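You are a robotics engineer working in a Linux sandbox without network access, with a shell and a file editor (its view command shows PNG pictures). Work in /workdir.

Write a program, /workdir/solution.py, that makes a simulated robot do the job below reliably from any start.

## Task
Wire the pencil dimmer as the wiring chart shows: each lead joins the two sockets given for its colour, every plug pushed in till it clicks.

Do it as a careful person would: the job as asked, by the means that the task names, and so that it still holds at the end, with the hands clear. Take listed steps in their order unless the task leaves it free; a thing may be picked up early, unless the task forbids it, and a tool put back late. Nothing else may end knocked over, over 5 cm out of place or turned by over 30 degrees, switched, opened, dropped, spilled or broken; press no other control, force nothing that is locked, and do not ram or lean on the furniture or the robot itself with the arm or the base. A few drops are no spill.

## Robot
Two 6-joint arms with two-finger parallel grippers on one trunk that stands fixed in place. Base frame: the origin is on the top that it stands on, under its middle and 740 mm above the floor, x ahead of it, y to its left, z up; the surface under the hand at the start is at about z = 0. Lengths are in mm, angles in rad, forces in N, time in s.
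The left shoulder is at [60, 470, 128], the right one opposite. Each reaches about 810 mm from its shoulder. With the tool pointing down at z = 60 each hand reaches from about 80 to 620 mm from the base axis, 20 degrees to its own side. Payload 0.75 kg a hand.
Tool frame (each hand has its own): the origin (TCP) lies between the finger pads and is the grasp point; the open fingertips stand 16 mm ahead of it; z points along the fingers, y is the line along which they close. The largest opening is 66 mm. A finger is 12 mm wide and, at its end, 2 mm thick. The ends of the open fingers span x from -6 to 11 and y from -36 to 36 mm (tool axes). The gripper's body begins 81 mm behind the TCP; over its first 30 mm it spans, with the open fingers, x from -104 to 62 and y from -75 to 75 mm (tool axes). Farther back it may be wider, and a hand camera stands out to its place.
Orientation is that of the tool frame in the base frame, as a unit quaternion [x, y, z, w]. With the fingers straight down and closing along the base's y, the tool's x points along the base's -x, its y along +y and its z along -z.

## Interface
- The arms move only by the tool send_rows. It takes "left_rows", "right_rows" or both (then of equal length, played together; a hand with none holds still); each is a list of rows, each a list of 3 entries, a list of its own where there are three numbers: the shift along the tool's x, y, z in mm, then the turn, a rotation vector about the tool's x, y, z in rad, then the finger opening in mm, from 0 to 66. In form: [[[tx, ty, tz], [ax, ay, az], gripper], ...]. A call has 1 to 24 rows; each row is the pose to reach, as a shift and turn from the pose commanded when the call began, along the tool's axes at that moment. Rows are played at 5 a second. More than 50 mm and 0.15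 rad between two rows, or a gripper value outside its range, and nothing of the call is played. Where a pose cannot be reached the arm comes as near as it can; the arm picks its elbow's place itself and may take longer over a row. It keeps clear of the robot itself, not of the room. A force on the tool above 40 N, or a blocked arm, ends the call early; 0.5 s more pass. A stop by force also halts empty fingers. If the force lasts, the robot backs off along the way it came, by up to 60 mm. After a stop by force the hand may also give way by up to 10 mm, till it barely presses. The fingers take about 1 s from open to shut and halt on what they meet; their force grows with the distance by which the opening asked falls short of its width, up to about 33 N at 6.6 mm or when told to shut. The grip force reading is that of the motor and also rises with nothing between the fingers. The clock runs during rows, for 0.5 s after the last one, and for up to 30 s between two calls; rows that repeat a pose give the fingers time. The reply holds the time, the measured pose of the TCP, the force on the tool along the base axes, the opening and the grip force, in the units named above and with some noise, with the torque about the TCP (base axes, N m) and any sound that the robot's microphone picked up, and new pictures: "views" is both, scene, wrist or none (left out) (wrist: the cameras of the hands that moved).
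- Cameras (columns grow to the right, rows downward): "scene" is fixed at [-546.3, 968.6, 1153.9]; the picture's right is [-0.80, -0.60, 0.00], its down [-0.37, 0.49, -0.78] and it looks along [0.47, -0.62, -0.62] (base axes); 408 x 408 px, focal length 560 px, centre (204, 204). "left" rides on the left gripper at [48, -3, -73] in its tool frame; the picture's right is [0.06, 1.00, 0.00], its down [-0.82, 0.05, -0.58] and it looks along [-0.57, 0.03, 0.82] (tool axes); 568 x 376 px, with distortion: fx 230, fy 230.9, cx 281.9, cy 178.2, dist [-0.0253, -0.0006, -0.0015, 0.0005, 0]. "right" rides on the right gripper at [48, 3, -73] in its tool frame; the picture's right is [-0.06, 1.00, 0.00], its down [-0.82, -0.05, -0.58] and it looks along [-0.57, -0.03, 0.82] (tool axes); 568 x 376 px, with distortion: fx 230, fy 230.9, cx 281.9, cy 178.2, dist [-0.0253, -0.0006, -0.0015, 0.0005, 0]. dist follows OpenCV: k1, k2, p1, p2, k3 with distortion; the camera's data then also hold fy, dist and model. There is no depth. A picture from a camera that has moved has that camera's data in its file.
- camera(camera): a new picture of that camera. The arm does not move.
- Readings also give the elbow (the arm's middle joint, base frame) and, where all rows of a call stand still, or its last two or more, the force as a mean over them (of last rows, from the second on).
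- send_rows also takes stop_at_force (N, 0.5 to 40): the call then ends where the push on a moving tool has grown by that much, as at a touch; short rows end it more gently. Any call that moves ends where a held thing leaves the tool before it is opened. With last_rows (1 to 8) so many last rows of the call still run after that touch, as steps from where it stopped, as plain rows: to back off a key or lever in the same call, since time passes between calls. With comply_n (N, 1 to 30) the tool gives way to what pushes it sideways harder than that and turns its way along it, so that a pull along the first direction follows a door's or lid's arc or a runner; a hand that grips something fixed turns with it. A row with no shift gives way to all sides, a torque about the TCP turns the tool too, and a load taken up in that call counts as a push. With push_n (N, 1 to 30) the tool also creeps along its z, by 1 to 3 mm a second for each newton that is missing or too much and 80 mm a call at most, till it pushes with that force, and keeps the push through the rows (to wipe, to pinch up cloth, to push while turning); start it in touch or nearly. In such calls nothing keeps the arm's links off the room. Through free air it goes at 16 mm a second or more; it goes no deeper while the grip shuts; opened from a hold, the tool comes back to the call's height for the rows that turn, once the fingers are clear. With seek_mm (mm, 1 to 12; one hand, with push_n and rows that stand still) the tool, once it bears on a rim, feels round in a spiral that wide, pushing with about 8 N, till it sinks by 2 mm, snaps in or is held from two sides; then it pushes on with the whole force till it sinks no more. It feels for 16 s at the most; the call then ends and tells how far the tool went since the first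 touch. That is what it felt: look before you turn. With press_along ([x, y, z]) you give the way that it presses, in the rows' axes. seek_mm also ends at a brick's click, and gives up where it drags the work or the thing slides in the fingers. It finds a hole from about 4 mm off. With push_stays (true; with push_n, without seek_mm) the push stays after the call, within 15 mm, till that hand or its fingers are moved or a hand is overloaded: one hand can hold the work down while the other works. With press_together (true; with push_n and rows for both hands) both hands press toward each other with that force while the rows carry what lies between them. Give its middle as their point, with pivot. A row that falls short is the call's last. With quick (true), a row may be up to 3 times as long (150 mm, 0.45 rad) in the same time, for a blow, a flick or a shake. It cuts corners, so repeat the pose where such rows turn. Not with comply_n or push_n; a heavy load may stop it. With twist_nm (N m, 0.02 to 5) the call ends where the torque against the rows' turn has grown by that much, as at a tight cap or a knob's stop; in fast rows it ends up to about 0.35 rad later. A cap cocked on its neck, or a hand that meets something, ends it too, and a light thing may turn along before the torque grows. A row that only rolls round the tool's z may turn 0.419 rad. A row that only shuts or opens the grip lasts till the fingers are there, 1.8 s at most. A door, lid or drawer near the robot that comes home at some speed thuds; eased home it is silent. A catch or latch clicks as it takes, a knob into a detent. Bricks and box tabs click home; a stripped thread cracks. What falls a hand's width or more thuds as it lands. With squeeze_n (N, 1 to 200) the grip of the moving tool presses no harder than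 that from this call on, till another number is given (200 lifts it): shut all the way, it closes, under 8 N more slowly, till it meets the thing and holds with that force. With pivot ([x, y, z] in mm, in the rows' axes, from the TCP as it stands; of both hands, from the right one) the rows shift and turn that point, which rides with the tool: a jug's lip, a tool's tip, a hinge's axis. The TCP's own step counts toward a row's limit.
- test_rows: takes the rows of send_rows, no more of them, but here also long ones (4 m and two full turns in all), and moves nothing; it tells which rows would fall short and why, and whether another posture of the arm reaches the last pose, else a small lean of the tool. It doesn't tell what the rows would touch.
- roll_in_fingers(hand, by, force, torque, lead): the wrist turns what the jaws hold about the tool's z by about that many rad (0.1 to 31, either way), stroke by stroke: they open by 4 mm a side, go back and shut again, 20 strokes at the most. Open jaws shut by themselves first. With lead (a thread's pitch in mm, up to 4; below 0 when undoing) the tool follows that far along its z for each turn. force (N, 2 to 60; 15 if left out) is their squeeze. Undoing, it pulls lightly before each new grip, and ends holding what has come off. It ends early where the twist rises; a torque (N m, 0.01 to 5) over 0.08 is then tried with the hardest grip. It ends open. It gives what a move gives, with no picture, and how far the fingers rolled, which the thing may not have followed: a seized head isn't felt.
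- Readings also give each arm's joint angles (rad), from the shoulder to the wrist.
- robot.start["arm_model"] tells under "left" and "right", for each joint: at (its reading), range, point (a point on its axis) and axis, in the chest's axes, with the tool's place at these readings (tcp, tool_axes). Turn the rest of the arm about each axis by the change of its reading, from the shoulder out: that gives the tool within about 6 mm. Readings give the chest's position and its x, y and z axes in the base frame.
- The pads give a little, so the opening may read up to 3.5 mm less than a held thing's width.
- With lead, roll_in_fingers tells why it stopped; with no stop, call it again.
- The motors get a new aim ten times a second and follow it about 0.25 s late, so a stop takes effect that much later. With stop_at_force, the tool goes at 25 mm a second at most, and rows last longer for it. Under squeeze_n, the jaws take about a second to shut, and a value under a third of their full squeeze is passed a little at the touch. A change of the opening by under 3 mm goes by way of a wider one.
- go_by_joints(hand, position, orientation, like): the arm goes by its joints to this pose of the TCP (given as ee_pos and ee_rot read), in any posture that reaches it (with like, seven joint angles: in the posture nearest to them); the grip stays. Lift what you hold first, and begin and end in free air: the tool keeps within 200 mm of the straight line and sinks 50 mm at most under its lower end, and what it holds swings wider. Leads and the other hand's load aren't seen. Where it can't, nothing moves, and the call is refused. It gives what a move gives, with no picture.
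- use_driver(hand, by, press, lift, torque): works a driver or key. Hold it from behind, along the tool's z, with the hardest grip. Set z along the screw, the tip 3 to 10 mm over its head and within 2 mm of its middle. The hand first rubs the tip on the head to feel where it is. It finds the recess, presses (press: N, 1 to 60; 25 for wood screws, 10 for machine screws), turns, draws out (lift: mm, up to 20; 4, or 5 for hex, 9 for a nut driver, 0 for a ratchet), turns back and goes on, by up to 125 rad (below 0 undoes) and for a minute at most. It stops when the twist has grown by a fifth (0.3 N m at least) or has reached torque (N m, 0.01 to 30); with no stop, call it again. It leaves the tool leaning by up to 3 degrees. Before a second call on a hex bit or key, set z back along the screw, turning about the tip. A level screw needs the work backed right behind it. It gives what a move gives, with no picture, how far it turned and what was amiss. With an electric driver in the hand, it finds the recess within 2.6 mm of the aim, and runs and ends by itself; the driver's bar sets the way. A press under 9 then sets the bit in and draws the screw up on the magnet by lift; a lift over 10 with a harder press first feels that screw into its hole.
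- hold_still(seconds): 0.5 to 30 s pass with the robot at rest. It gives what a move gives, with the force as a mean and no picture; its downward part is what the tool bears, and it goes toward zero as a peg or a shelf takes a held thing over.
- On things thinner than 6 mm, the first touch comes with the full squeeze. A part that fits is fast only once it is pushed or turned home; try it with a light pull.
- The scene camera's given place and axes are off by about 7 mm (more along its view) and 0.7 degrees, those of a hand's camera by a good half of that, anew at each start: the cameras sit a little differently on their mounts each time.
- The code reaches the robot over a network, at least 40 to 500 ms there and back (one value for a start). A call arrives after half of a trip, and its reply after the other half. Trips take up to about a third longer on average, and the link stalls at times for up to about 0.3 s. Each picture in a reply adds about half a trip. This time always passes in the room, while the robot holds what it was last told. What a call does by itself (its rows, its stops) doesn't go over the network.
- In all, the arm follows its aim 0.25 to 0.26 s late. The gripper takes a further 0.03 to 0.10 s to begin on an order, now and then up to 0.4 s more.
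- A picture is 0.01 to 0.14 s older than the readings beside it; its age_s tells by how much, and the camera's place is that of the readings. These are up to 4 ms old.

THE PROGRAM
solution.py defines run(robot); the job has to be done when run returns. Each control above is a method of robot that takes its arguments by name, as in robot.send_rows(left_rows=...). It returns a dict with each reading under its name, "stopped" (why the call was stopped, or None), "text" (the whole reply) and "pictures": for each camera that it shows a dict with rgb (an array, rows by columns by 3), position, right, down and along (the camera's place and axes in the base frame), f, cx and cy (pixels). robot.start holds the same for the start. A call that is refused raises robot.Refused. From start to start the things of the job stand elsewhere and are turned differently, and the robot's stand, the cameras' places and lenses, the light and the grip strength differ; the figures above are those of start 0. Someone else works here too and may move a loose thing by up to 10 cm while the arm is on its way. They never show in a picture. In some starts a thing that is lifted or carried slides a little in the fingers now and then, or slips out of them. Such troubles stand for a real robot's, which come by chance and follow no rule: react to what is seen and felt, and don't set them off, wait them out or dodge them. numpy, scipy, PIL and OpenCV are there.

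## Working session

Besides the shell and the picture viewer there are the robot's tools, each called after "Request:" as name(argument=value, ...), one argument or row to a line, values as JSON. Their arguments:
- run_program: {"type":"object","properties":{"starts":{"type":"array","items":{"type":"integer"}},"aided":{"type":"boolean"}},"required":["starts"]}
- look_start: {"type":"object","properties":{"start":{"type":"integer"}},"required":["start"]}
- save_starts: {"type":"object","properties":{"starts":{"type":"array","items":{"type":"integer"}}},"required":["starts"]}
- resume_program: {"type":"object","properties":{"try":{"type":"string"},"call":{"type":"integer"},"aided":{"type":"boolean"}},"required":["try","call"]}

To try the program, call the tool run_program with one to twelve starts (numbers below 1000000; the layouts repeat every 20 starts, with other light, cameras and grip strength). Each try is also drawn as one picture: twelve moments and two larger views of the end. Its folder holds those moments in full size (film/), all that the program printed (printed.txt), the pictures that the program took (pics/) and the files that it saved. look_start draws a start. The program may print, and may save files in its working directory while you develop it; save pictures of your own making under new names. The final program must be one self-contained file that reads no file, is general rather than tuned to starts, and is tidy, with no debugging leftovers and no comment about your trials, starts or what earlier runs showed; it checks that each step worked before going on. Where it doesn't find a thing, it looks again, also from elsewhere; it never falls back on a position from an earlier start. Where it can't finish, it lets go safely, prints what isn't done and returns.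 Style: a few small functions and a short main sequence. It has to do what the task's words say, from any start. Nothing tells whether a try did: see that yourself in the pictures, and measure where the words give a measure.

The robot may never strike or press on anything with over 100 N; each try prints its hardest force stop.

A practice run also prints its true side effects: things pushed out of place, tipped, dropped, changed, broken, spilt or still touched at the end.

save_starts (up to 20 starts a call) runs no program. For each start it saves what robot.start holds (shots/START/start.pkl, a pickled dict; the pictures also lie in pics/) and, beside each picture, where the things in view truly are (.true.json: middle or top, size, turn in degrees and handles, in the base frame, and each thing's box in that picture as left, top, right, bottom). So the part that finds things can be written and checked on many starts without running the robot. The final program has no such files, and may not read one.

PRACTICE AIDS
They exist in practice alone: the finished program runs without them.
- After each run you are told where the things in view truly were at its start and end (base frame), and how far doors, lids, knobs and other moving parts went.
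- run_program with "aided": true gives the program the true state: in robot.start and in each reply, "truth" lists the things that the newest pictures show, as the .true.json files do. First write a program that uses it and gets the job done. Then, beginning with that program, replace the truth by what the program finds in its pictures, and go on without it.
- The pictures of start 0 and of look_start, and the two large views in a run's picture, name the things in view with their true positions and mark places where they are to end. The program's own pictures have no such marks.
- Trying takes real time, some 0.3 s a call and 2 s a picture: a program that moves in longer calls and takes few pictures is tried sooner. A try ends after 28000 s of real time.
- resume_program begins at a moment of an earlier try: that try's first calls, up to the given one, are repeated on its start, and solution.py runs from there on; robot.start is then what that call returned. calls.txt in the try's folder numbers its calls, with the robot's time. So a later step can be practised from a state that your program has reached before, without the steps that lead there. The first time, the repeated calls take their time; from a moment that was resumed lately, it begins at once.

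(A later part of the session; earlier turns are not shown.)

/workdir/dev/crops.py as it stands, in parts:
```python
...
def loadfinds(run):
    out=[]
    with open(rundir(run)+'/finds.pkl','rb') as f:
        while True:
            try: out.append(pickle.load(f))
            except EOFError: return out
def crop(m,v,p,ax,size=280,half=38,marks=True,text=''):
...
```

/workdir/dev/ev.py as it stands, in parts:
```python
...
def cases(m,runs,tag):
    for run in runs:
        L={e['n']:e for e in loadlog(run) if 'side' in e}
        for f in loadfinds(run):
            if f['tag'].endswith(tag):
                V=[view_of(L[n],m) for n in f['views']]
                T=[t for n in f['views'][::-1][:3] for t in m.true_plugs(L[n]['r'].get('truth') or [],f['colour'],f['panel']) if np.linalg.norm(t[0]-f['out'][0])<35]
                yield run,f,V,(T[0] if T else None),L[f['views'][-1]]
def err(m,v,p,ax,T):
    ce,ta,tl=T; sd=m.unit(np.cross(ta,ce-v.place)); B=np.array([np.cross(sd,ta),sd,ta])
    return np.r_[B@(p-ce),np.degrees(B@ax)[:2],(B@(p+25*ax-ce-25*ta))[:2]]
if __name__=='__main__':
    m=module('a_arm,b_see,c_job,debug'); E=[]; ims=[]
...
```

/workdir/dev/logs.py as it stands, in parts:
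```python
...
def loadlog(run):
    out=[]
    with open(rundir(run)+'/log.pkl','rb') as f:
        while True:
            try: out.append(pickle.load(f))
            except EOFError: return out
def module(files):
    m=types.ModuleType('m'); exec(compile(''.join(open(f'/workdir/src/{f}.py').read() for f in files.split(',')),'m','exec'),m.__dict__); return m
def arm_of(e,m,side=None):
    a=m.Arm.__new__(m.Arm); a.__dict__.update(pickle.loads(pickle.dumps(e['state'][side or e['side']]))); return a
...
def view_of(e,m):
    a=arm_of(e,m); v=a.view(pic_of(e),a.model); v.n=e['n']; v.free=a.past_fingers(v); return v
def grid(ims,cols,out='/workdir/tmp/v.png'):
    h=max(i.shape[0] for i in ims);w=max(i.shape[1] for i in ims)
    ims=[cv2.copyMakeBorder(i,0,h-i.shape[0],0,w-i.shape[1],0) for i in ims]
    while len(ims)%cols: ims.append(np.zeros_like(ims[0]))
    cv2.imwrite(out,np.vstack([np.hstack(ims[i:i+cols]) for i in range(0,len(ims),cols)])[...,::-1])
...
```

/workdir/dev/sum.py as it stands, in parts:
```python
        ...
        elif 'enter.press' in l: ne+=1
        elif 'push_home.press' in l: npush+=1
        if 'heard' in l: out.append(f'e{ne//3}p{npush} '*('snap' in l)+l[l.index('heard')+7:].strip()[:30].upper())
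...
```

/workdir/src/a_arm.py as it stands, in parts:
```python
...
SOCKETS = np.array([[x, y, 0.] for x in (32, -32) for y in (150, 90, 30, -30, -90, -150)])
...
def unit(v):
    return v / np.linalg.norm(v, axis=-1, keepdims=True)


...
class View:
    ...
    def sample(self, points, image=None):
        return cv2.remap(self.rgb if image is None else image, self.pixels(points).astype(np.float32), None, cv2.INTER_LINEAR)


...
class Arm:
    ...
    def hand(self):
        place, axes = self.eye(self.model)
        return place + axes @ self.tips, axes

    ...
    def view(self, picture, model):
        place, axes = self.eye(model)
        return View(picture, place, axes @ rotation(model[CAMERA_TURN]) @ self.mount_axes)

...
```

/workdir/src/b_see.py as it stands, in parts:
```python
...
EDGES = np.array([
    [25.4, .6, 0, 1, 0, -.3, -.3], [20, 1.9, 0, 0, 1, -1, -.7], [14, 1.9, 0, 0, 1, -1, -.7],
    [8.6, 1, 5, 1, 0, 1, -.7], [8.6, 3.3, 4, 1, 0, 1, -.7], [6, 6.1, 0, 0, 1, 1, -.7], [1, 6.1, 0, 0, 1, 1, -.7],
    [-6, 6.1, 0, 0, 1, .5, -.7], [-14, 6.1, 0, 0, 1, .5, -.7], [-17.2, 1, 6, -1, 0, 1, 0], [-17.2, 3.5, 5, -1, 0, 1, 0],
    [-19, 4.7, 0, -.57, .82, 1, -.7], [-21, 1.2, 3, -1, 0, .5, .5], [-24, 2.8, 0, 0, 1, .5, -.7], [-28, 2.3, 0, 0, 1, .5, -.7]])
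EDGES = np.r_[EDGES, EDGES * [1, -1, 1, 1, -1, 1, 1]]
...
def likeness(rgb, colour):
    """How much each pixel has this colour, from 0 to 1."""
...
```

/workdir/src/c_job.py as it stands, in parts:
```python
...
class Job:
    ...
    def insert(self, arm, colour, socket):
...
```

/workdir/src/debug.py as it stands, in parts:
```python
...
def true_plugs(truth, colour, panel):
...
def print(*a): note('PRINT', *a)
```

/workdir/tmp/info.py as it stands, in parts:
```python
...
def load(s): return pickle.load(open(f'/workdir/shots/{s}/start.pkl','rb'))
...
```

```bash
cd /workdir && cat > tmp/s3.py <<'E'
import sys; sys.path.insert(0,'/workdir/dev')
from ev import *
m=module('a_arm,b_see,c_job,debug'); ims=[]
for run,f,V,T,e in cases(m,sys.argv[1].split(','),'measure_grip'):
    if f['colour'] not in sys.argv[2]: continue
    p,ax,s=f['out']; a=f['args']
    print(run,f['views'][-1],'%.2f'%s,*((err(m,V[-1],p,ax,T),'tilt',T[2],'prior',err(m,V[-1],a[0],a[2],T)[[0,2,3,4,5]]) if T else ()))
    ims.append(crop(m,V[-1],p,ax,text=run+' %.2f'%s,size=260))
grid(ims[:24],6)
E
python3 tmp/s3.py 15:0,15:2,15:7,15:5 blue | tr -s ' '
```

```text
15:0 361 0.97 [ 3.4 -0.2 2.1 -4.4 -1.1 1.5 -0.7] tilt 2 prior [ 1.5 1.4 0.5 -1. 1.8]
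15:0 367 1.00 [ 2.8 0.3 0.7 0.6 -2. 3. -0.6] tilt 3 prior [ 3.4 0.9 0.4 -1.5 3.6]
15:0 400 0.72 [ 1.3 -1.7 0.6 -4.1 -1.3 -0.5 -2.3] tilt 2 prior [2.5 0.9 1.4 0.2 3.1]
15:0 445 0.97 [ 3.2 -1. 2. -3.1 -0.6 1.9 -1.3] tilt 0 prior [ 0.8 1. 1. -0.9 1.3]
15:0 480 0.97 [ 3.6 -0.6 1.9 -4.4 0.8 1.7 -0.2] tilt 1 prior [3.3 0.8 1.2 0.1 3.8]
15:0 489 0.83 [4.8 0.1 1.4 1.4 0.7 5.4 0.4] tilt 6 prior [4.5 1.6 0.9 0.4 4.9]
15:2 521 0.96 [ 1.7 -1. 0.5 0.9 -1.7 2.1 -1.7] tilt 5 prior [ 2.2 -2.2 4.8 -0.6 4.3]
15:2 555 0.82 [ 2.7 -1. 1. -7.2 0.1 -0.5 -0.9] tilt 1 prior [ 2.7 -0.4 0.8 0.1 3. ]
15:2 564 0.85 [ 0.3 -0.6 1.1 -7.6 1.2 -3. -0.1] tilt 7 prior [ 2.8 1.2 0.9 -0. 3.2]
15:2 609 0.87 [ 2.7 -1.5 1.4 -2.2 -0.1 1.8 -1.6] tilt 1 prior [ 0.2 -1. 0.8 -0.7 0.5]
15:2 650 0.90 [ 2.8 -1. 1.7 -5.2 1.3 0.5 -0.5] tilt 3 prior [ 3.3 -0.2 1.1 0.4 3.8]
15:2 659 0.89 [ 4.6 -1.1 1.2 0.5 1.1 4.8 -0.6] tilt 3 prior [2.5 1. 0.7 0.9 2.8]
15:2 703 0.84 [ 3.3 -0.3 1.4 0.6 0. 3.5 -0.3] tilt 2 prior [4.2 2.9 1. 1.1 4.6]
15:2 747 0.81 [ 9.3 -0.3 1.6 1.9 1.7 10.2 0.5] tilt 5 prior [ 4.1 1.6 0.6 -0. 4.4]
15:2 790 0.56 [17.2 -0.2 2.1 0.8 2.9 17.5 1. ] tilt 26 prior [10.6 5.5 1.1 2. 11.1]
15:7 365 1.13 [ 2. 0.1 1. -2.7 -0.6 0.8 -0.1] tilt 4 prior [ 0.6 1.9 0.9 -0.9 1. ]
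15:7 398 1.07 [ 2.4 -0.2 0.8 -1.6 1.2 1.7 0.3] tilt 1 prior [2.9 0.8 1. 0.6 3.3]
15:7 442 0.97 [ 1.6 0.1 -0.1 -1.4 3.2 1. 1.5] tilt 12 prior [3.1 2.6 0.9 1.2 3.5]
15:7 486 0.77 [ 2.3 -0.8 0.3 -23.8 2.3 -8.1 0.2] tilt 29 prior [3.7 2.2 1.1 3.1 4.2]
15:7 531 1.02 [ 0.8 0.2 0.6 -3.7 -0.3 -0.8 0.1] tilt 3 prior [-0.1 0.3 0.8 -0.8 0.3]
15:7 537 1.17 [ 1.3 0.2 1.5 0.8 -0.5 1.6 -0. ] tilt 2 prior [ 1.3 1.6 1.1 -0.4 1.8]
15:7 570 1.07 [ 1.1 -0.4 0.3 -3.2 1.7 -0.4 0.3] tilt 3 prior [1.7 0.4 1. 0.6 2.2]
15:7 579 1.02 [ 1.5 -0.6 0.5 1.9 1.6 2.3 0.1] tilt 2 prior [1.4 0.5 1.1 1.6 1.9]
15:5 465 0.93 [ 4.5 0.8 1.2 -7.3 -1.5 1.3 0.2] tilt 4 prior [ 2.8 -2.1 0.7 -1.2 3.2]
15:5 471 0.90 [ 1.6 -0.6 0.7 3.9 0.9 3.3 -0.2] tilt 5 prior [3.6 0.7 0.7 0.4 3.9]
15:5 504 0.81 [ 1.6 -0.8 0.3 -7. 1.1 -1.5 -0.3] tilt 4 prior [ 0.5 -0.6 1.3 0.3 1. ]
15:5 513 0.86 [ 4.4 -0.6 0. -0.1 0.4 4.4 -0.4] tilt 4 prior [ 2.3 -0.4 1. 0.9 2.8]
```

View /workdir/tmp/v.png

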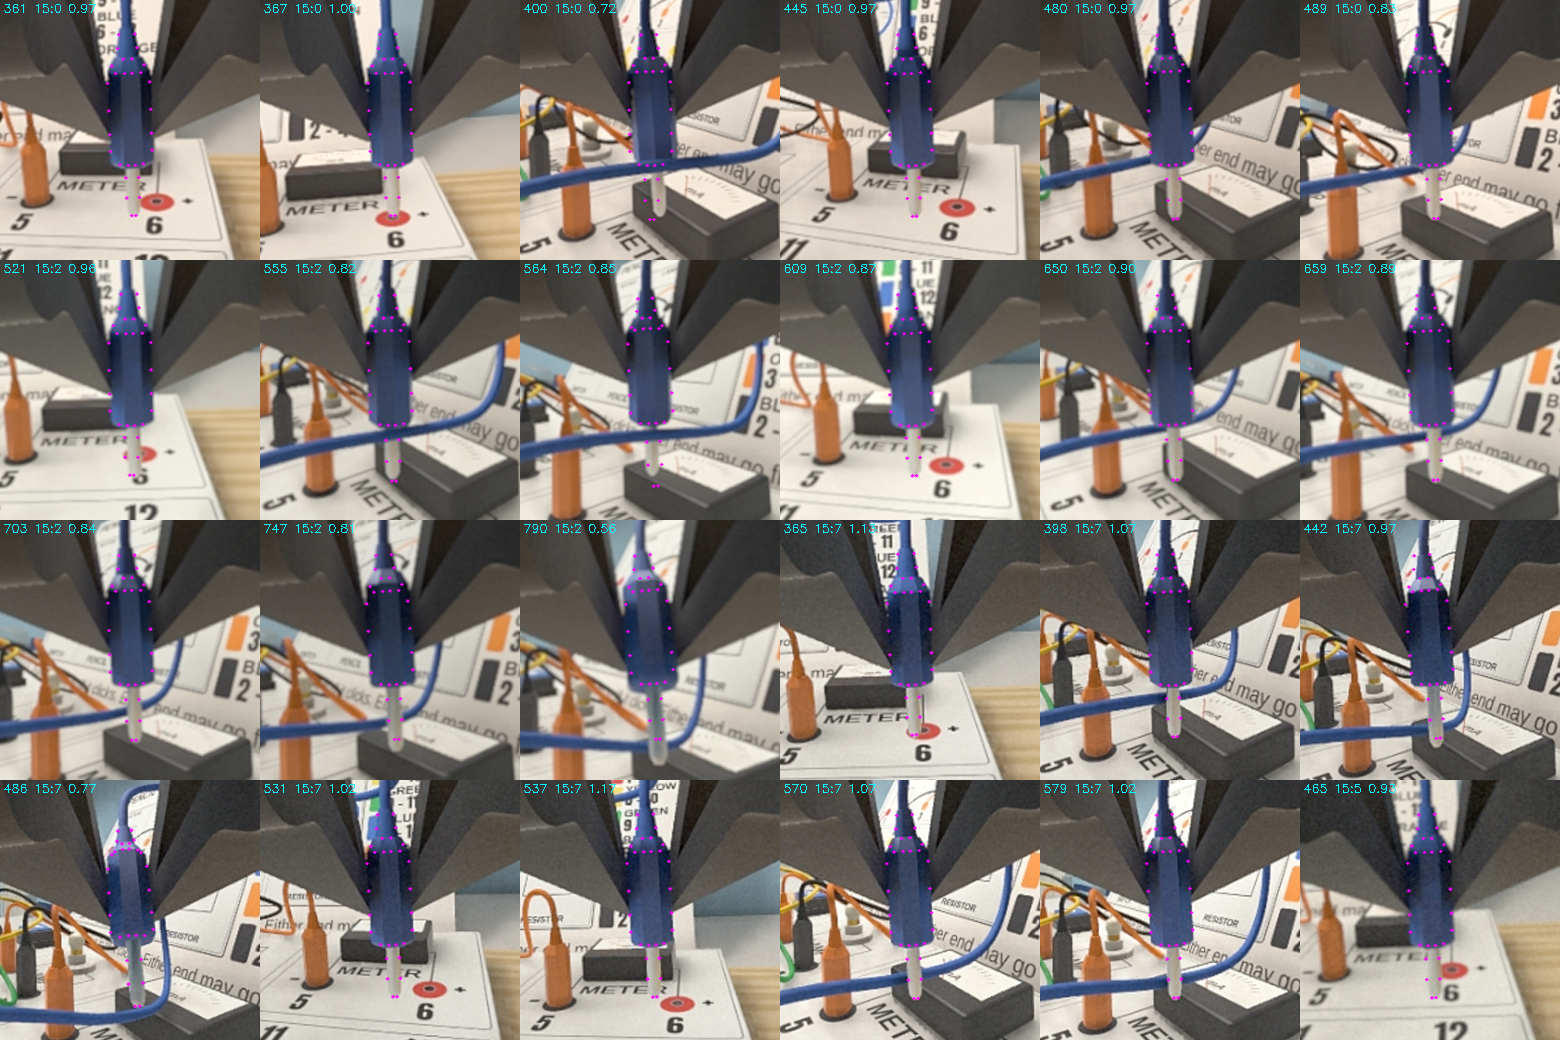

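```bash
cd /workdir && cat > dev/inh.py <<'E'
"""inh.py RUNS : first in-hand looks of each grip, with truth; cached"""
import sys; sys.path.insert(0,'/workdir/dev')
from ev import *
import os
def collect(m,runs):
    out=[]
    for run in runs:
        fn=f'/workdir/tmp/inh_{run.replace(":","_")}.pkl'
        if not os.path.exists(fn):
            log=loadlog(run); L={e['n']:e for e in log}; F=loadfinds(run); D=[]
            for f in F:
                if not f['tag'].endswith('measure_grip'): continue
                n=f['views'][-1]; e=L[n]; a=arm_of(e,m)
                T=[t for k in f['views'][::-1] for t in m.true_plugs(L[k]['r'].get('truth') or [],f['colour'],f['panel']) if np.linalg.norm(t[0]-f['out'][0])<15]
                sock=int(np.linalg.norm(m.SOCKETS-f['out'][0]*[1,1,0],axis=1).argmin())
                k=n+1; seq=[]
                while k in L and ('enter' in L[k]['tag'] or 'push_home' in L[k]['tag']): seq.append((L[k]['tag'],arm_of(L[k],m,e['side']).hand(),'snap' in L[k]['r'].get('text',''))); k+=1
                k=n-1; origin=None
                while origin is None:
                    t=L[k]['tag']
                    if 'shut_on' in t and L[k]['state'][e['side']]['held'] is None and L[k]['state'][e['side']]['opening']==0: origin=t.split('.')[0]
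                    if 'measure_grip' in t and k<n-4 and L[k].get('side')==e['side']: origin='again'
                    k-=1
                D.append(dict(run=run,f=f,es=[L[k] for k in f['views']],T=T[0] if T else None,sock=sock,seq=seq,origin=origin))
            pickle.dump(D,open(fn,'wb'))
        out+=pickle.load(open(fn,'rb'))
    return out
R15=['15:%d'%s for s in (0,2,5,6,7,13)]
if __name__=='__main__':
    m=module('a_arm,b_see,c_job,debug'); D=collect(m,R15)
    for s in (2,4,1,3,8,10,7,9,11,5,6,0):
        rows=[]
        for d in D:
            if d['sock']!=s or d['origin']=='again': continue
            v=view_of(d['es'][-1],m); a=arm_of(d['es'][-1],m); P,A=a.hand(); h=m.unit(A[:,2]*[1,1,0]); f=d['f']
            r=[np.nan]*8
            if d['T']: e1=err(m,v,*f['out'][:2],d['T']); e0=err(m,v,f['args'][0],f['args'][2],d['T']); r[:4]=e1[5],e0[5],e1[3],e0[3]
            ph=[x for x in d['seq'] if 'push_home' in x[0]]
            if ph:
                p,B=ph[0][1]
                for i,(c,ax) in enumerate((f['out'][:2],(f['args'][0],f['args'][2]))): t=p+B@((c+25*ax-P)@A)-m.SOCKETS[s]; r[4+i]=t@h; r[6+i]=t@A[:,1]
            rows.append(r); o=d['origin']; c=f['colour']
        rows=np.array(rows); print(s+1,c,o,len(rows),*['%s %4.1f±%3.1f'%(k,a,b) for k,a,b in zip('tipfit tipprior angfit angprior seatfit seatprior sidefit sideprior'.split(),np.nanmean(rows,0),np.nanstd(rows,0))])
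E
python3 dev/inh.py 2>/dev/null
```

```text
3 orange pick_up 6 tipfit  0.2±0.9 tipprior -1.1±0.8 angfit -1.1±1.5 angprior  0.6±0.1 seatfit  0.5±0.6 seatprior -0.7±0.8 sidefit -0.0±0.6 sideprior  0.2±0.7
5 orange take 6 tipfit  0.3±1.2 tipprior  1.3±0.9 angfit  0.4±1.0 angprior  0.4±1.6 seatfit  0.2±1.1 seatprior  1.2±1.0 sidefit -0.1±0.4 sideprior  0.3±0.4
2 black take 6 tipfit  nan±nan tipprior  nan±nan angfit  nan±nan angprior  nan±nan seatfit -0.2±1.4 seatprior  2.0±1.2 sidefit -0.0±0.9 sideprior -0.2±0.5
4 black pick_up 6 tipfit -0.8±0.0 tipprior  2.0±0.0 angfit  0.8±0.0 angprior  0.8±0.0 seatfit  0.1±1.1 seatprior  2.2±2.1 sidefit  0.1±0.4 sideprior  0.3±0.5
9 green pick_up 6 tipfit -0.0±1.4 tipprior  1.4±1.2 angfit -2.3±2.6 angprior  1.1±1.7 seatfit  0.3±1.1 seatprior  1.4±0.7 sidefit -0.2±0.2 sideprior  0.0±0.3
11 green take 6 tipfit  1.9±0.8 tipprior  1.9±1.5 angfit  1.0±1.5 angprior  2.1±1.4 seatfit  1.7±0.7 seatprior  1.7±1.1 sidefit -0.1±0.4 sideprior  0.1±0.5
8 yellow take 6 tipfit  1.0±0.9 tipprior  1.6±1.0 angfit  0.0±1.2 angprior  1.4±1.1 seatfit  0.6±0.6 seatprior  1.2±0.3 sidefit  0.3±0.6 sideprior -0.0±0.3
10 yellow pick_up 6 tipfit  0.3±1.5 tipprior -0.1±0.8 angfit -2.1±1.6 angprior  0.1±0.7 seatfit  1.0±0.7 seatprior  0.3±0.4 sidefit -0.2±0.2 sideprior -0.0±0.3
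12 blue pick_up 9 tipfit  0.9±1.0 tipprior  1.7±1.2 angfit -3.6±2.6 angprior  1.2±1.3 seatfit  2.2±0.4 seatprior  2.5±1.3 sidefit  0.0±0.6 sideprior  0.1±0.5
6 blue take 9 tipfit  0.0±1.0 tipprior  2.8±0.8 angfit -4.7±1.9 angprior  1.0±0.2 seatfit  0.6±0.0 seatprior  3.0±0.0 sidefit  1.6±0.0 sideprior  1.6±0.0
7 red pick_up 5 tipfit  0.6±0.5 tipprior  2.2±1.8 angfit -0.1±1.3 angprior  2.5±3.2 seatfit  0.5±0.4 seatprior  1.4±0.6 sidefit -0.1±0.7 sideprior -0.0±0.5
1 red take 5 tipfit  0.5±0.6 tipprior  2.2±0.5 angfit  1.4±0.8 angprior  1.1±0.2 seatfit -0.1±0.9 seatprior  1.6±0.7 sidefit -0.3±0.5 sideprior -0.6±0.7
```

```bash
cd /workdir && cat > tmp/s4.py <<'E'
import sys; sys.path.insert(0,'/workdir/dev')
from inh import *
m=module('a_arm,b_see,c_job,debug'); D=collect(m,R15); E=[]
for d in D:
    if not d['seq']: continue
    a=arm_of(d['es'][-1],m); P,A=a.hand(); h=m.unit(A[:,2]*[1,1,0]); B=np.array([h,A[:,1],m.UP]); c,ax,_=d['f']['out']; tip=(c+25*ax-P)@A
    T=np.array([B@(p+R@tip-m.SOCKETS[d['sock']]) for t,(p,R),s in d['seq']]); ne=sum('enter' in t for t,_,_ in d['seq'])
    E.append(T[:8])
    if ne>7:
        print(d['run'],d['f']['views'][-1],d['sock']+1,'truth',err(m,view_of(d['es'][-1],m),c,ax,d['T'])[5:] if d['T'] else None)
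        for k in range(0,ne,7): print('    ',*T[k+4:k+7])
E=np.array(E); print(np.c_[E.mean(0),E.std(0)]); print((E[:,4:7,2]<-4).mean(0))
E
python3 tmp/s4.py | tr -s ' '
```

```text
15:2 109 5 truth [ 0.5 -1.2]
 [-1.2 -2.6 -1.2] [ 1.3 -3.1 -1.3] [ 3.1 -2.9 -1.7]
 [ 0.9 -1.7 -1.6] [ 1.9 -1.6 -1.9] [ 3. -1.9 -2.5]
 [ 0.9 -2. -2.1] [ 1.8 -2.1 -2.4] [ 3.8 -1.5 -2.9]
 [-0.1 -0.9 -2.4] [ 1.9 -1.3 -2.6] [ 2.7 -1.3 -2.9]
 [-0.1 -0.8 -1.9] [ 1.6 -1.1 -2.6] [ 2.8 -1.2 -3.1]
15:2 659 6 truth [ 4.8 -0.6]
 [ 1.6 -3.5 -0.1] [ 1.5 -3.5 -2. ] [ 3. -3.4 -1.9]
 [ 0.4 -2.3 -1.3] [ 1.5 -2.8 -2.3] [ 2.2 -3.1 -2.4]
 [-0.1 -1.8 -1. ] [ 1.2 -1.6 -2.4] [ 2.3 -2.3 -2.6]
 [-0.5 0.1 -0.9] [ 0.9 -0.3 -2.5] [ 1.9 -0.8 -2.8]
 [-0.1 -0.1 -1.8] [ 0.5 -0.3 -3.2] [ 1.2 -0.7 -3.3]
15:2 703 6 truth [ 3.5 -0.3]
 [-1. 0.7 -1.6] [ 0.4 0.3 -1.8] [ 0.7 0.2 -1.8]
 [-2.2 0.3 -1.3] [-1.3 -0.9 -1.4] [ 0.2 -1. -1.8]
 [-1.7 1.4 -1.6] [-0.5 0.7 -1.7] [ 0.7 0.4 -1.9]
 [-1.9 -0.4 -1.3] [-0.6 -1. -2. ] [ 1.4 -1.1 -2.2]
 [-2.9 0.7 -2.2] [-1.7 -0.8 -2.3] [-0.3 -1.1 -2.4]
15:2 747 6 truth [10.2 0.5]
 [-2.2 0.2 -2.6] [-1. -0.9 -2.7] [ 0.3 -0.9 -3.2]
 [-2.7 -0.9 -2.6] [-2. -1.2 -3. ] [-0.2 -1.5 -3.3]
 [-2.7 -2. -0.9] [-1.8 -1.9 -3.5] [-0.1 -2.1 -3.8]
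 [-2. -0.3 -2.3] [-1.7 -1. -4.2] [-1. -0.8 -4.2]
15:5 157 2 truth None
 [0.9 0.2 0.7] [1.5 0.5 0.6] [3.3 0.4 0.1]
 [0.8 0.2 0. ] [ 2. 0.3 -0.1] [ 3.1 0.9 -0.7]
 [ 0.4 -0. -0.4] [ 1.1 0.3 -0.6] [ 2.7 0.1 -1. ]
 [ 0.5 -0.1 -0.8] [ 0.9 -0.1 -0.9] [ 2.1 0. -1.2]
 [-0.1 0. -1.3] [ 1.2 0. -1.4] [ 2. -0.1 -1.6]
15:6 91 3 truth [-0.6 0.8]
 [ 0. -1.3 -1.2] [ 0.4 -0.8 -2.2] [ 0.2 -0.4 -2.5]
 [-0. -0.2 -2.6] [-0.2 0.1 -4. ] [-0.3 0.1 -8.6]
15:6 175 2 truth None
 [1.4 0.2 0.5] [ 1.7 -0. 0.4] [ 2.3 -0.2 0.1]
 [ 0.2 -0.8 1.2] [ 0.9 -0.9 0.1] [ 1.1 -1.2 0. ]
 [-1.2 0.2 -1.2] [-1.3 0.1 -1.5] [-1. 0.4 -8.6]
15:6 402 12 truth [2.7 0.9]
 [ 0.2 -1.2 -0.4] [ 1.3 -2.1 -0.5] [ 2.2 -3.1 -0.5]
 [ 0.5 -0.6 0. ] [ 2.1 -1. -1.9] [ 2.8 -0.1 -7. ]
15:6 571 1 truth [-0.7 -0.7]
 [ 0.3 0.6 -0.2] [ 1.1 0.9 -0.6] [ 1.8 1.1 -0.7]
 [ 0.8 0.6 -0.2] [ 1.3 0.5 -0.5] [ 1.4 0.5 -0.7]
 [-1. -0.4 -0.3] [-0.2 -0.2 -0.6] [ 0.7 -0.3 -0.9]
 [-1.8 0.2 -1.1] [-1.8 -0.2 -5.8] [ -1.9 -0.3 -10. ]
15:7 398 6 truth [1.7 0.3]
 [-0. -2.1 0.3] [ 1.1 -2.1 0.1] [ 3.2 -2.7 -0.3]
 [ 0.9 -1.2 -0.3] [ 2.2 -1.6 -0.5] [ 3.9 -2. -0.9]
 [ 0.6 -0.6 -0.8] [ 2.1 -0.9 -0.8] [ 3.2 -0.8 -1.3]
 [ 0.3 -0.1 -0.9] [ 1.7 -0.5 -1.1] [ 2.9 -0.8 -1.4]
 [-0.1 0.4 -1.4] [ 1.6 -0. -1.7] [ 3.1 -0.3 -2. ]
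15:7 442 6 truth [1. 1.5]
 [ 1.4 -0.6 0.8] [ 2.4 -1.1 0.6] [ 4.5 -1.2 0. ]
 [ 0.8 -0.6 -0. ] [ 2.3 -0.8 -0.5] [ 3. -1.3 -0.7]
 [-0.3 -0.7 -0.8] [ 1.1 -1.2 -1.1] [ 2.8 -0.9 -2. ]
 [-0.1 -0.5 -1.8] [ 1. -0.3 -2.7] [ 2.7 -0.7 -3.5]
 [ 0.4 0.5 -2.3] [ 1.7 0.6 -2.9] [ 3. 0.3 -3.8]
15:7 579 6 truth [2.3 0.1]
 [ 0.8 -2.1 0.8] [ 2.4 -2.9 0.3] [ 3. -3. 0.]
 [ 0.9 -0.7 0.2] [ 2.1 0.4 -3.8] [ 2. 0.2 -7.7]
15:13 177 4 truth [-0.8 -0.1]
 [ 1.9 -1.2 0.4] [ 2.6 -1.2 0.1] [ 4.2 -0.6 -0. ]
 [-0.1 -0.4 -1.5] [-0. 0.2 -4.4] [ 0.2 0.1 -9. ]
15:13 374 12 truth [-0. -0.4]
 [-0.9 1.8 0.1] [1.2 2.7 0. ] [ 2.7 3.3 -0.3]
 [ 0.7 0.6 -1. ] [ 2. -0.1 -5.5] [ 1.8 -0.4 -8.9]
[[ 0.1 0.2 16.3 1.1 1.5 1.7]
 [ 0.1 0.2 10.2 1. 1.4 1.6]
 [ 0.1 0.1 5.8 0.9 1.1 1.3]
 [-0.1 0.1 2.8 0.7 0.8 1. ]
 [ 0.4 -0.1 -1. 0.8 1. 0.9]
 [ 0.8 -0.2 -3.8 1. 0.9 2. ]
 [ 1. -0.2 -7.2 1.3 1. 3. ]
 [ 0.7 -0.1 -8.5 1.3 0.8 9.9]]
[0. 0.6 0.8]
```

```bash
cd /workdir && cat > tmp/s5.py <<'E'
import sys; sys.path.insert(0,'/workdir/dev')
from inh import *
m=module('a_arm,b_see,c_job,debug'); D=collect(m,R15); E=[]; fin={}
for r in R15: fin[r]=[e['r']['truth'] for e in loadlog(r) if e['r'].get('truth')][-12:]
for d in D:
    if not any(s for _,_,s in d['seq']): continue
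    a=arm_of(d['es'][-1],m); P,A=a.hand(); h=m.unit(A[:,2]*[1,1,0]); B=np.array([h,A[:,1],m.UP]); c,ax,_=d['f']['out']; tip=(c+25*ax-P)@A
    T=np.array([B@(p+R@tip-m.SOCKETS[d['sock']]) for t,(p,R),s in d['seq'] if 'push_home.press' in t])
    Z=[(t[0][2],t[2]) for tr in fin[d['run']] for t in m.true_plugs(tr,d['f']['colour'],d['f']['panel']) if np.linalg.norm((t[0]-m.SOCKETS[d['sock']])[:2])<5]
    E.append((Z[-1][0] if Z else 0,f"{d['run'][3:]}/{d['sock']+1} z{Z[-1][0] if Z else 0:.0f} t{Z[-1][1] if Z else '?'} {-T[:,2]} xy{T[-1,:2]}"))
for e in sorted(E): print(e[1])
E
python3 tmp/s5.py | tr -s ' ' | paste - - -
```

```text
0/2 z0 t? [10.3 13. ] xy[-1.4 -1.2]	13/2 z0 t? [12.5 15. ] xy[-2.6 -0.8]	13/4 z0 t? [10.8 14.4] xy[-0. -0.1]
2/2 z0 t? [ 9.6 11.1 11.4 12.2 17.2] xy[0.3 1.3]	2/4 z0 t? [13.1 16.7] xy[ 1.6 -0.7]	5/2 z0 t? [12.9 15.3] xy[-0.5 0.2]
5/4 z0 t? [ 9.5 9.7 10.3 11.3 14.5] xy[-0.1 -0.5]	6/2 z0 t? [10.9 15.4] xy[-1.6 0.5]	7/2 z0 t? [10.2 10.5 15.8] xy[-1.5 -0.6]
7/4 z0 t? [15.1] xy[-1.2 0.3]	0/1 z10 t0 [14.3] xy[1. 0.6]	13/1 z10 t1 [11.3 15.3] xy[-0.8 -0.7]
13/10 z10 t0 [14.4] xy[-0.2 -0.5]	13/11 z10 t0 [11.8 14.3 15.5] xy[ 2.2 -0.2]	13/12 z10 t0 [15.7] xy[ 1.6 -0.3]
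13/3 z10 t0 [13.2 15.5] xy[ 0.5 -0.7]	13/5 z10 t0 [14.8] xy[-1. -0.]	13/6 z10 t0 [13.6 15.4] xy[0.5 1.7]
13/7 z10 t0 [15.3] xy[ 1.2 -0.3]	13/8 z10 t0 [14.8] xy[ 0.6 -0. ]	13/9 z10 t0 [12.1 15.7] xy[ 1. -0.7]
2/10 z10 t0 [15.9 18.1] xy[ 2.9 -0.5]	2/11 z10 t0 [13. 14.8 16.2] xy[ 2.3 -0.8]	2/3 z10 t0 [13.1 17.3] xy[1.7 0.2]
2/8 z10 t0 [12.6 17. ] xy[1.1 1.4]	2/9 z10 t0 [11.8 16.2] xy[-0.5 0.5]	5/10 z10 t0 [13.9] xy[ 1.6 -0. ]
5/11 z10 t0 [12.9 15.3] xy[ 1.1 -0.1]	5/12 z10 t0 [14.9] xy[ 2.6 -0.2]	5/3 z10 t0 [13.2 15.8] xy[0.9 0.6]
5/5 z10 t0 [12.2 15.4] xy[1.2 0. ]	5/6 z10 t0 [ 9.5 10.4 10.9 11.2 12.6 16.2] xy[ 1.2 -0.1]	5/7 z10 t0 [12.6 15. ] xy[0. 1.1]
5/8 z10 t0 [11.7 15.8] xy[0.9 1.3]	5/9 z10 t0 [14.2] xy[-0.4 -0. ]	6/1 z10 t1 [12.2 16.1] xy[-2.6 -0.5]
6/10 z10 t0 [12.8 16.4] xy[ 2.1 -0.4]	6/11 z10 t0 [13.8 15.9] xy[ 2.1 -0.7]	6/12 z10 t0 [11.7 15.4] xy[ 2.6 -0.1]
6/3 z10 t0 [11.8 16.3] xy[-0.2 0. ]	6/4 z10 t0 [11.5 15.4] xy[-1.5 -0.4]	6/7 z10 t0 [12.4 16.4] xy[-1.4 0.2]
6/8 z10 t0 [12.4 16.8] xy[-0.3 0.5]	6/9 z10 t0 [12. 16.1] xy[-1.1 -0.5]	7/1 z10 t0 [13.1 15.6] xy[-0. -0.7]
7/10 z10 t0 [14.] xy[0.6 0. ]	7/11 z10 t0 [13.5 15.5] xy[ 0.4 -0. ]	7/12 z10 t1 [14.3] xy[ 2. -0.]
7/12 z10 t1 [14.9] xy[2. 0.7]	7/3 z10 t0 [11.4 15.3] xy[ 0.5 -0.7]	7/5 z10 t0 [14.] xy[-0.8 0.4]
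7/7 z10 t0 [13.2 15.5] xy[ 0.3 -0.9]	7/8 z10 t0 [12.8 15.4] xy[ 0.8 -0.4]	7/9 z10 t0 [11.4 15.8] xy[ 2.4 -0.3]
0/10 z11 t0 [14.9] xy[ 1.3 -0.3]	0/11 z11 t0 [11.7 15.2] xy[ 0.7 -0.2]	0/3 z11 t0 [11.4 14.8] xy[-0.4 -0.3]
0/4 z11 t0 [14.9] xy[-0.5 0.5]	0/5 z11 t0 [13.4 15.5] xy[ 0.7 -0.3]	0/6 z11 t0 [11.3 12.1 12.6 14.2 15.1] xy[3.4 0.2]
0/7 z11 t0 [12.7 15.1] xy[ 0.5 -0.4]	0/8 z11 t0 [13.9] xy[ 0.1 -0.4]	0/9 z11 t0 [10.5 15. ] xy[ 0. -0.2]
2/12 z11 t0 [12.7 13. 13.3 14.9 15.8 16.5] xy[ 1.5 -1.4]	2/12 z11 t0 [14.8 16.9] xy[2.4 0.7]	2/5 z11 t0 [14.7 15.9] xy[ 0.9 -0.2]
6/5 z11 t0 [11.3 12.6 13.3 14.7 15.3] xy[-1.1 -1.3]	6/6 z11 t0 [12.5 14.4] xy[2.7 0. ]	0/12 z12 t0 [12.8 15.1 15.4] xy[ 2.5 -0.6]
0/12 z12 t0 [14.8] xy[ 2.2 -0.3]	5/1 z12 t1 [12.8 13.7 14.5] xy[-0.6 -0.2]	7/6 z12 t1 [13.4 14. 14.6] xy[1.9 0.3]
```

```bash
cd /workdir && cat > tmp/s6.py <<'E'
import sys; sys.path.insert(0,'/workdir/dev')
from inh import *
m=module('a_arm,b_see,c_job,debug'); D=[d for d in collect(m,R15) if d['origin']!='again']
for d in D:
    d['V']=[view_of(e,m) for e in d['es']]
    for v in d['V']: v.place,v.axes=d['V'][-1].place,d['V'][-1].axes
E0=m.EDGES.copy()
for code in sys.argv[1:]:
    m.EDGES=E0.copy(); m.PRIOR=.015; sway=.05; W=3; exec(code); R={}
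    for d in D:
        f=d['f']; a=arm_of(d['es'][-1],m); P,A=a.hand(); h=m.unit(A[:,2]*[1,1,0])
        c,ax,s=m._find0(d['V'],f['colour'],f['args'][0],10,f['args'][2],sway,(),W)
        ph=[x for x in d['seq'] if 'push_home' in x[0]]; seat=np.nan
        if ph: p,B=ph[0][1]; seat=(p+B@((c+25*ax-P)@A)-m.SOCKETS[d['sock']])@h
        R.setdefault(f['colour'],[]).append([s,np.degrees((ax-f['args'][2])@h),seat,(c+25*ax-f['args'][0]-25*f['args'][2])@h,(c-d['T'][0])@h if d['T'] else np.nan])
    R['all']=sum(R.values(),[]); print(code)
    for k,r in R.items(): print('  %-6s'%k,'min %.2f'%np.min(r,0)[0],*['%s %4.1f±%3.1f'%x for x in zip('score ang seat vsprior mid'.split(),np.nanmean(r,0),np.nanstd(r,0))])
E
(python3 tmp/s6.py "pass" "m.EDGES=E0[~np.isin(E0[:,0],(-6,-14))]" > tmp/o1 2>/dev/null & python3 tmp/s6.py "m.PRIOR=.04;sway=.03" "m.EDGES=E0[~np.isin(E0[:,0],(-6,-14))];m.PRIOR=.03;sway=.03" > tmp/o2 2>/dev/null; wait; cat tmp/o1 tmp/o2)
```

```text
pass
  orange min 0.96 score  1.1±0.1 ang -0.8±1.6 seat  0.4±0.9 vsprior  0.1±1.5 mid  0.4±0.9
  black  min 1.01 score  1.1±0.1 ang  0.6±2.8 seat -0.1±1.3 vsprior -2.8±1.9 mid -1.1±0.0
  green  min 0.96 score  1.1±0.1 ang -2.2±2.0 seat  1.1±1.2 vsprior -0.7±1.7 mid  1.2±1.3
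  yellow min 0.96 score  1.1±0.1 ang -1.8±1.3 seat  0.8±0.7 vsprior -0.0±1.1 mid  1.1±0.9
  blue   min 0.72 score  1.0±0.1 ang -5.2±2.0 seat  1.9±0.7 vsprior -1.8±1.4 mid  2.3±1.1
  red    min 1.06 score  1.2±0.0 ang -1.1±2.1 seat  0.2±0.8 vsprior -1.6±1.1 mid  0.3±0.8
  all    min 0.72 score  1.1±0.1 ang -2.0±2.8 seat  0.6±1.1 vsprior -1.2±1.8 mid  1.2±1.3
m.EDGES=E0[~np.isin(E0[:,0],(-6,-14))]
  orange min 0.92 score  1.1±0.1 ang -1.4±1.8 seat  0.4±0.9 vsprior  0.1±1.4 mid  0.6±1.0
  black  min 0.97 score  1.1±0.1 ang  0.4±2.8 seat  0.1±1.3 vsprior -2.6±1.9 mid -1.2±0.0
  green  min 0.92 score  1.0±0.1 ang -2.3±2.1 seat  1.3±1.3 vsprior -0.5±1.8 mid  1.5±1.4
  yellow min 0.94 score  1.1±0.1 ang -2.2±1.6 seat  0.9±0.8 vsprior  0.1±1.2 mid  1.5±1.1
  blue   min 0.69 score  0.9±0.1 ang -5.4±2.1 seat  2.4±1.2 vsprior -1.4±1.6 mid  2.7±1.3
  red    min 1.01 score  1.1±0.1 ang -1.4±1.9 seat  0.4±0.8 vsprior -1.5±1.3 mid  0.5±0.8
  all    min 0.69 score  1.0±0.1 ang -2.3±2.8 seat  0.8±1.3 vsprior -1.0±1.8 mid  1.5±1.5
m.PRIOR=.04;sway=.03
  orange min 0.96 score  1.1±0.1 ang -0.0±0.4 seat  0.7±1.1 vsprior  0.3±1.7 mid  0.3±0.8
  black  min 0.98 score  1.1±0.1 ang -0.2±1.3 seat -0.3±1.7 vsprior -3.1±1.6 mid -1.2±0.0
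  green  min 0.96 score  1.0±0.1 ang -0.7±0.8 seat  1.5±1.2 vsprior -0.2±1.7 mid  1.0±1.3
  yellow min 0.96 score  1.1±0.1 ang -0.5±0.2 seat  1.2±0.6 vsprior  0.5±0.9 mid  1.0±0.9
  blue   min 0.71 score  0.9±0.1 ang -0.8±1.5 seat  3.2±0.8 vsprior  1.7±3.9 mid  3.9±3.6
  red    min 1.06 score  1.1±0.0 ang -0.2±0.4 seat  0.3±1.0 vsprior -1.3±1.1 mid  0.2±0.7
  all    min 0.71 score  1.1±0.1 ang -0.4±1.0 seat  1.0±1.5 vsprior -0.2±2.8 mid  1.5±2.6
m.EDGES=E0[~np.isin(E0[:,0],(-6,-14))];m.PRIOR=.03;sway=.03
  orange min 0.91 score  1.0±0.1 ang -0.5±0.8 seat  0.7±1.0 vsprior  0.3±1.6 mid  0.5±0.8
  black  min 0.94 score  1.1±0.1 ang -0.2±1.9 seat -0.2±1.7 vsprior -2.9±1.7 mid -1.0±0.0
  green  min 0.92 score  1.0±0.1 ang -1.4±2.0 seat  1.7±1.6 vsprior -0.1±2.0 mid  1.5±1.4
  yellow min 0.93 score  1.1±0.1 ang -1.2±1.7 seat  1.2±0.7 vsprior  0.4±1.1 mid  1.3±1.1
  blue   min 0.68 score  0.9±0.1 ang -2.1±2.2 seat  3.9±1.9 vsprior  0.3±2.4 mid  3.1±1.7
  red    min 1.01 score  1.1±0.1 ang -1.0±1.8 seat  0.5±0.9 vsprior -1.3±1.3 mid  0.5±0.7
  all    min 0.68 score  1.0±0.1 ang -1.2±1.9 seat  1.1±1.7 vsprior -0.5±2.2 mid  1.5±1.7
```

```bash
cd /workdir && cat > tmp/var.py <<'E'
def variant(m,PM,G,K=2,HW=None):
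    import numpy as np, cv2
    unit=m.unit
    if HW: m.EDGES[:,1]=np.clip(m.EDGES[:,1],-HW,HW)
    def features(view, colour):
        rgb = cv2.GaussianBlur(view.rgb.astype(np.float32), (0, 0), .7)
        return np.dstack([(rgb/100)**G*5/G, m.likeness(rgb, colour) * view.free])
    def plug_match(view, image, middles, axes, blur):
        EDGES=m.EDGES
        side = unit(np.cross(axes, middles - view.place))
        frames = np.stack([axes, side, np.cross(axes, side)], 1)
        edges = middles[:, None] + EDGES[:, :3] @ frames
        N=EDGES[:, 3:5] @ frames[:, :2]; d=(blur + np.linalg.norm(middles - view.place, axis=1) / 260)[:, None, None]
        inside, outside = view.sample(edges - N*d, image), view.sample(edges + N*d, image)
        contrast = np.linalg.norm((inside - outside)[..., :3], axis=2)
        d=np.maximum(d,PM)
        inside, outside = view.sample(edges - N*d, image), view.sample(edges + N*d, image)
        paint = inside[..., 3] @ EDGES[:, 5] / 20 + outside[..., 3] @ EDGES[:, 6] / 25
        return paint * (.5 + 1.5 * np.mean(contrast / (contrast + K), 1))
    m.features,m.plug_match=features,plug_match
E
(python3 tmp/s6.py "from var import *;variant(m,1.1,.5)" "from var import *;variant(m,1.1,1,2,5.95)" > tmp/o1 2>/dev/null & python3 tmp/s6.py "from var import *;variant(m,1.1,1)" "from var import *;variant(m,1.1,1.5)" > tmp/o2 2>/dev/null; wait; cat tmp/o1 tmp/o2)
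```

```text
from var import *;variant(m,1.1,.5)
  orange min 1.25 score  1.3±0.0 ang -0.2±1.5 seat -0.6±0.9 vsprior -1.0±1.3 mid -0.9±0.5
  black  min 1.21 score  1.3±0.1 ang  0.5±2.4 seat  0.2±1.6 vsprior -2.4±2.0 mid -0.3±0.0
  green  min 1.21 score  1.3±0.1 ang -0.9±1.4 seat -0.5±1.0 vsprior -2.2±1.1 mid -0.9±0.7
  yellow min 1.22 score  1.4±0.1 ang -0.3±1.0 seat -0.5±0.4 vsprior -1.3±0.7 mid -0.8±0.7
  blue   min 0.97 score  1.2±0.1 ang -3.1±1.8 seat  0.4±0.8 vsprior -2.9±1.3 mid  0.3±1.2
  red    min 1.29 score  1.4±0.0 ang -0.1±2.0 seat -0.6±0.6 vsprior -2.4±0.9 mid -0.9±0.6
  all    min 0.97 score  1.3±0.1 ang -0.9±2.2 seat -0.3±1.1 vsprior -2.1±1.5 mid -0.5±1.0
from var import *;variant(m,1.1,1,2,5.95)
  orange min 1.21 score  1.3±0.0 ang  0.4±1.2 seat -0.8±1.0 vsprior -1.1±1.3 mid -1.4±0.4
  black  min 1.09 score  1.2±0.1 ang  0.8±2.5 seat -0.4±1.2 vsprior -3.0±1.9 mid -1.3±0.0
  green  min 1.15 score  1.2±0.0 ang -0.3±1.3 seat -0.7±1.0 vsprior -2.4±1.1 mid -1.3±0.7
  yellow min 1.16 score  1.3±0.1 ang  0.1±1.1 seat -0.8±0.4 vsprior -1.7±0.8 mid -1.3±0.7
  blue   min 0.94 score  1.2±0.1 ang -2.4±1.7 seat  0.2±0.7 vsprior -3.2±1.3 mid -0.3±0.9
  red    min 1.23 score  1.3±0.0 ang  0.4±2.0 seat -0.8±0.6 vsprior -2.6±0.9 mid -1.4±0.5
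  all    min 0.94 score  1.3±0.1 ang -0.4±2.1 seat -0.6±0.9 vsprior -2.4±1.5 mid -1.1±0.8
from var import *;variant(m,1.1,1)
  orange min 1.21 score  1.3±0.0 ang  0.3±1.5 seat -0.8±0.8 vsprior -1.1±1.3 mid -1.3±0.5
  black  min 1.12 score  1.3±0.1 ang  0.6±2.5 seat -0.2±1.2 vsprior -2.8±2.0 mid -1.3±0.0
  green  min 1.16 score  1.2±0.0 ang -0.7±1.6 seat -0.7±1.2 vsprior -2.4±1.0 mid -1.1±0.7
  yellow min 1.16 score  1.3±0.1 ang -0.1±0.9 seat -0.7±0.4 vsprior -1.6±0.7 mid -1.1±0.7
  blue   min 0.90 score  1.2±0.1 ang -2.8±1.6 seat  0.3±0.9 vsprior -3.1±1.3 mid -0.1±1.0
  red    min 1.24 score  1.3±0.0 ang  0.2±2.1 seat -0.7±0.7 vsprior -2.5±0.9 mid -1.2±0.6
  all    min 0.90 score  1.3±0.1 ang -0.6±2.2 seat -0.5±1.0 vsprior -2.3±1.5 mid -0.9±0.9
from var import *;variant(m,1.1,1.5)
  orange min 1.20 score  1.3±0.0 ang  0.2±1.2 seat -1.0±0.9 vsprior -1.3±1.3 mid -1.5±0.4
  black  min 1.08 score  1.2±0.1 ang  0.8±2.4 seat -0.4±1.2 vsprior -3.0±1.9 mid -1.5±0.0
  green  min 1.12 score  1.2±0.0 ang -0.5±1.4 seat -0.9±1.3 vsprior -2.6±1.1 mid -1.4±0.8
  yellow min 1.15 score  1.3±0.1 ang  0.1±0.9 seat -0.9±0.4 vsprior -1.7±0.7 mid -1.4±0.6
  blue   min 0.86 score  1.1±0.1 ang -2.5±1.7 seat  0.1±0.8 vsprior -3.3±1.2 mid -0.4±0.8
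  red    min 1.20 score  1.3±0.0 ang  0.5±2.1 seat -0.8±0.6 vsprior -2.6±0.9 mid -1.4±0.6
  all    min 0.86 score  1.2±0.1 ang -0.4±2.1 seat -0.7±1.0 vsprior -2.5±1.4 mid -1.1±0.8
```

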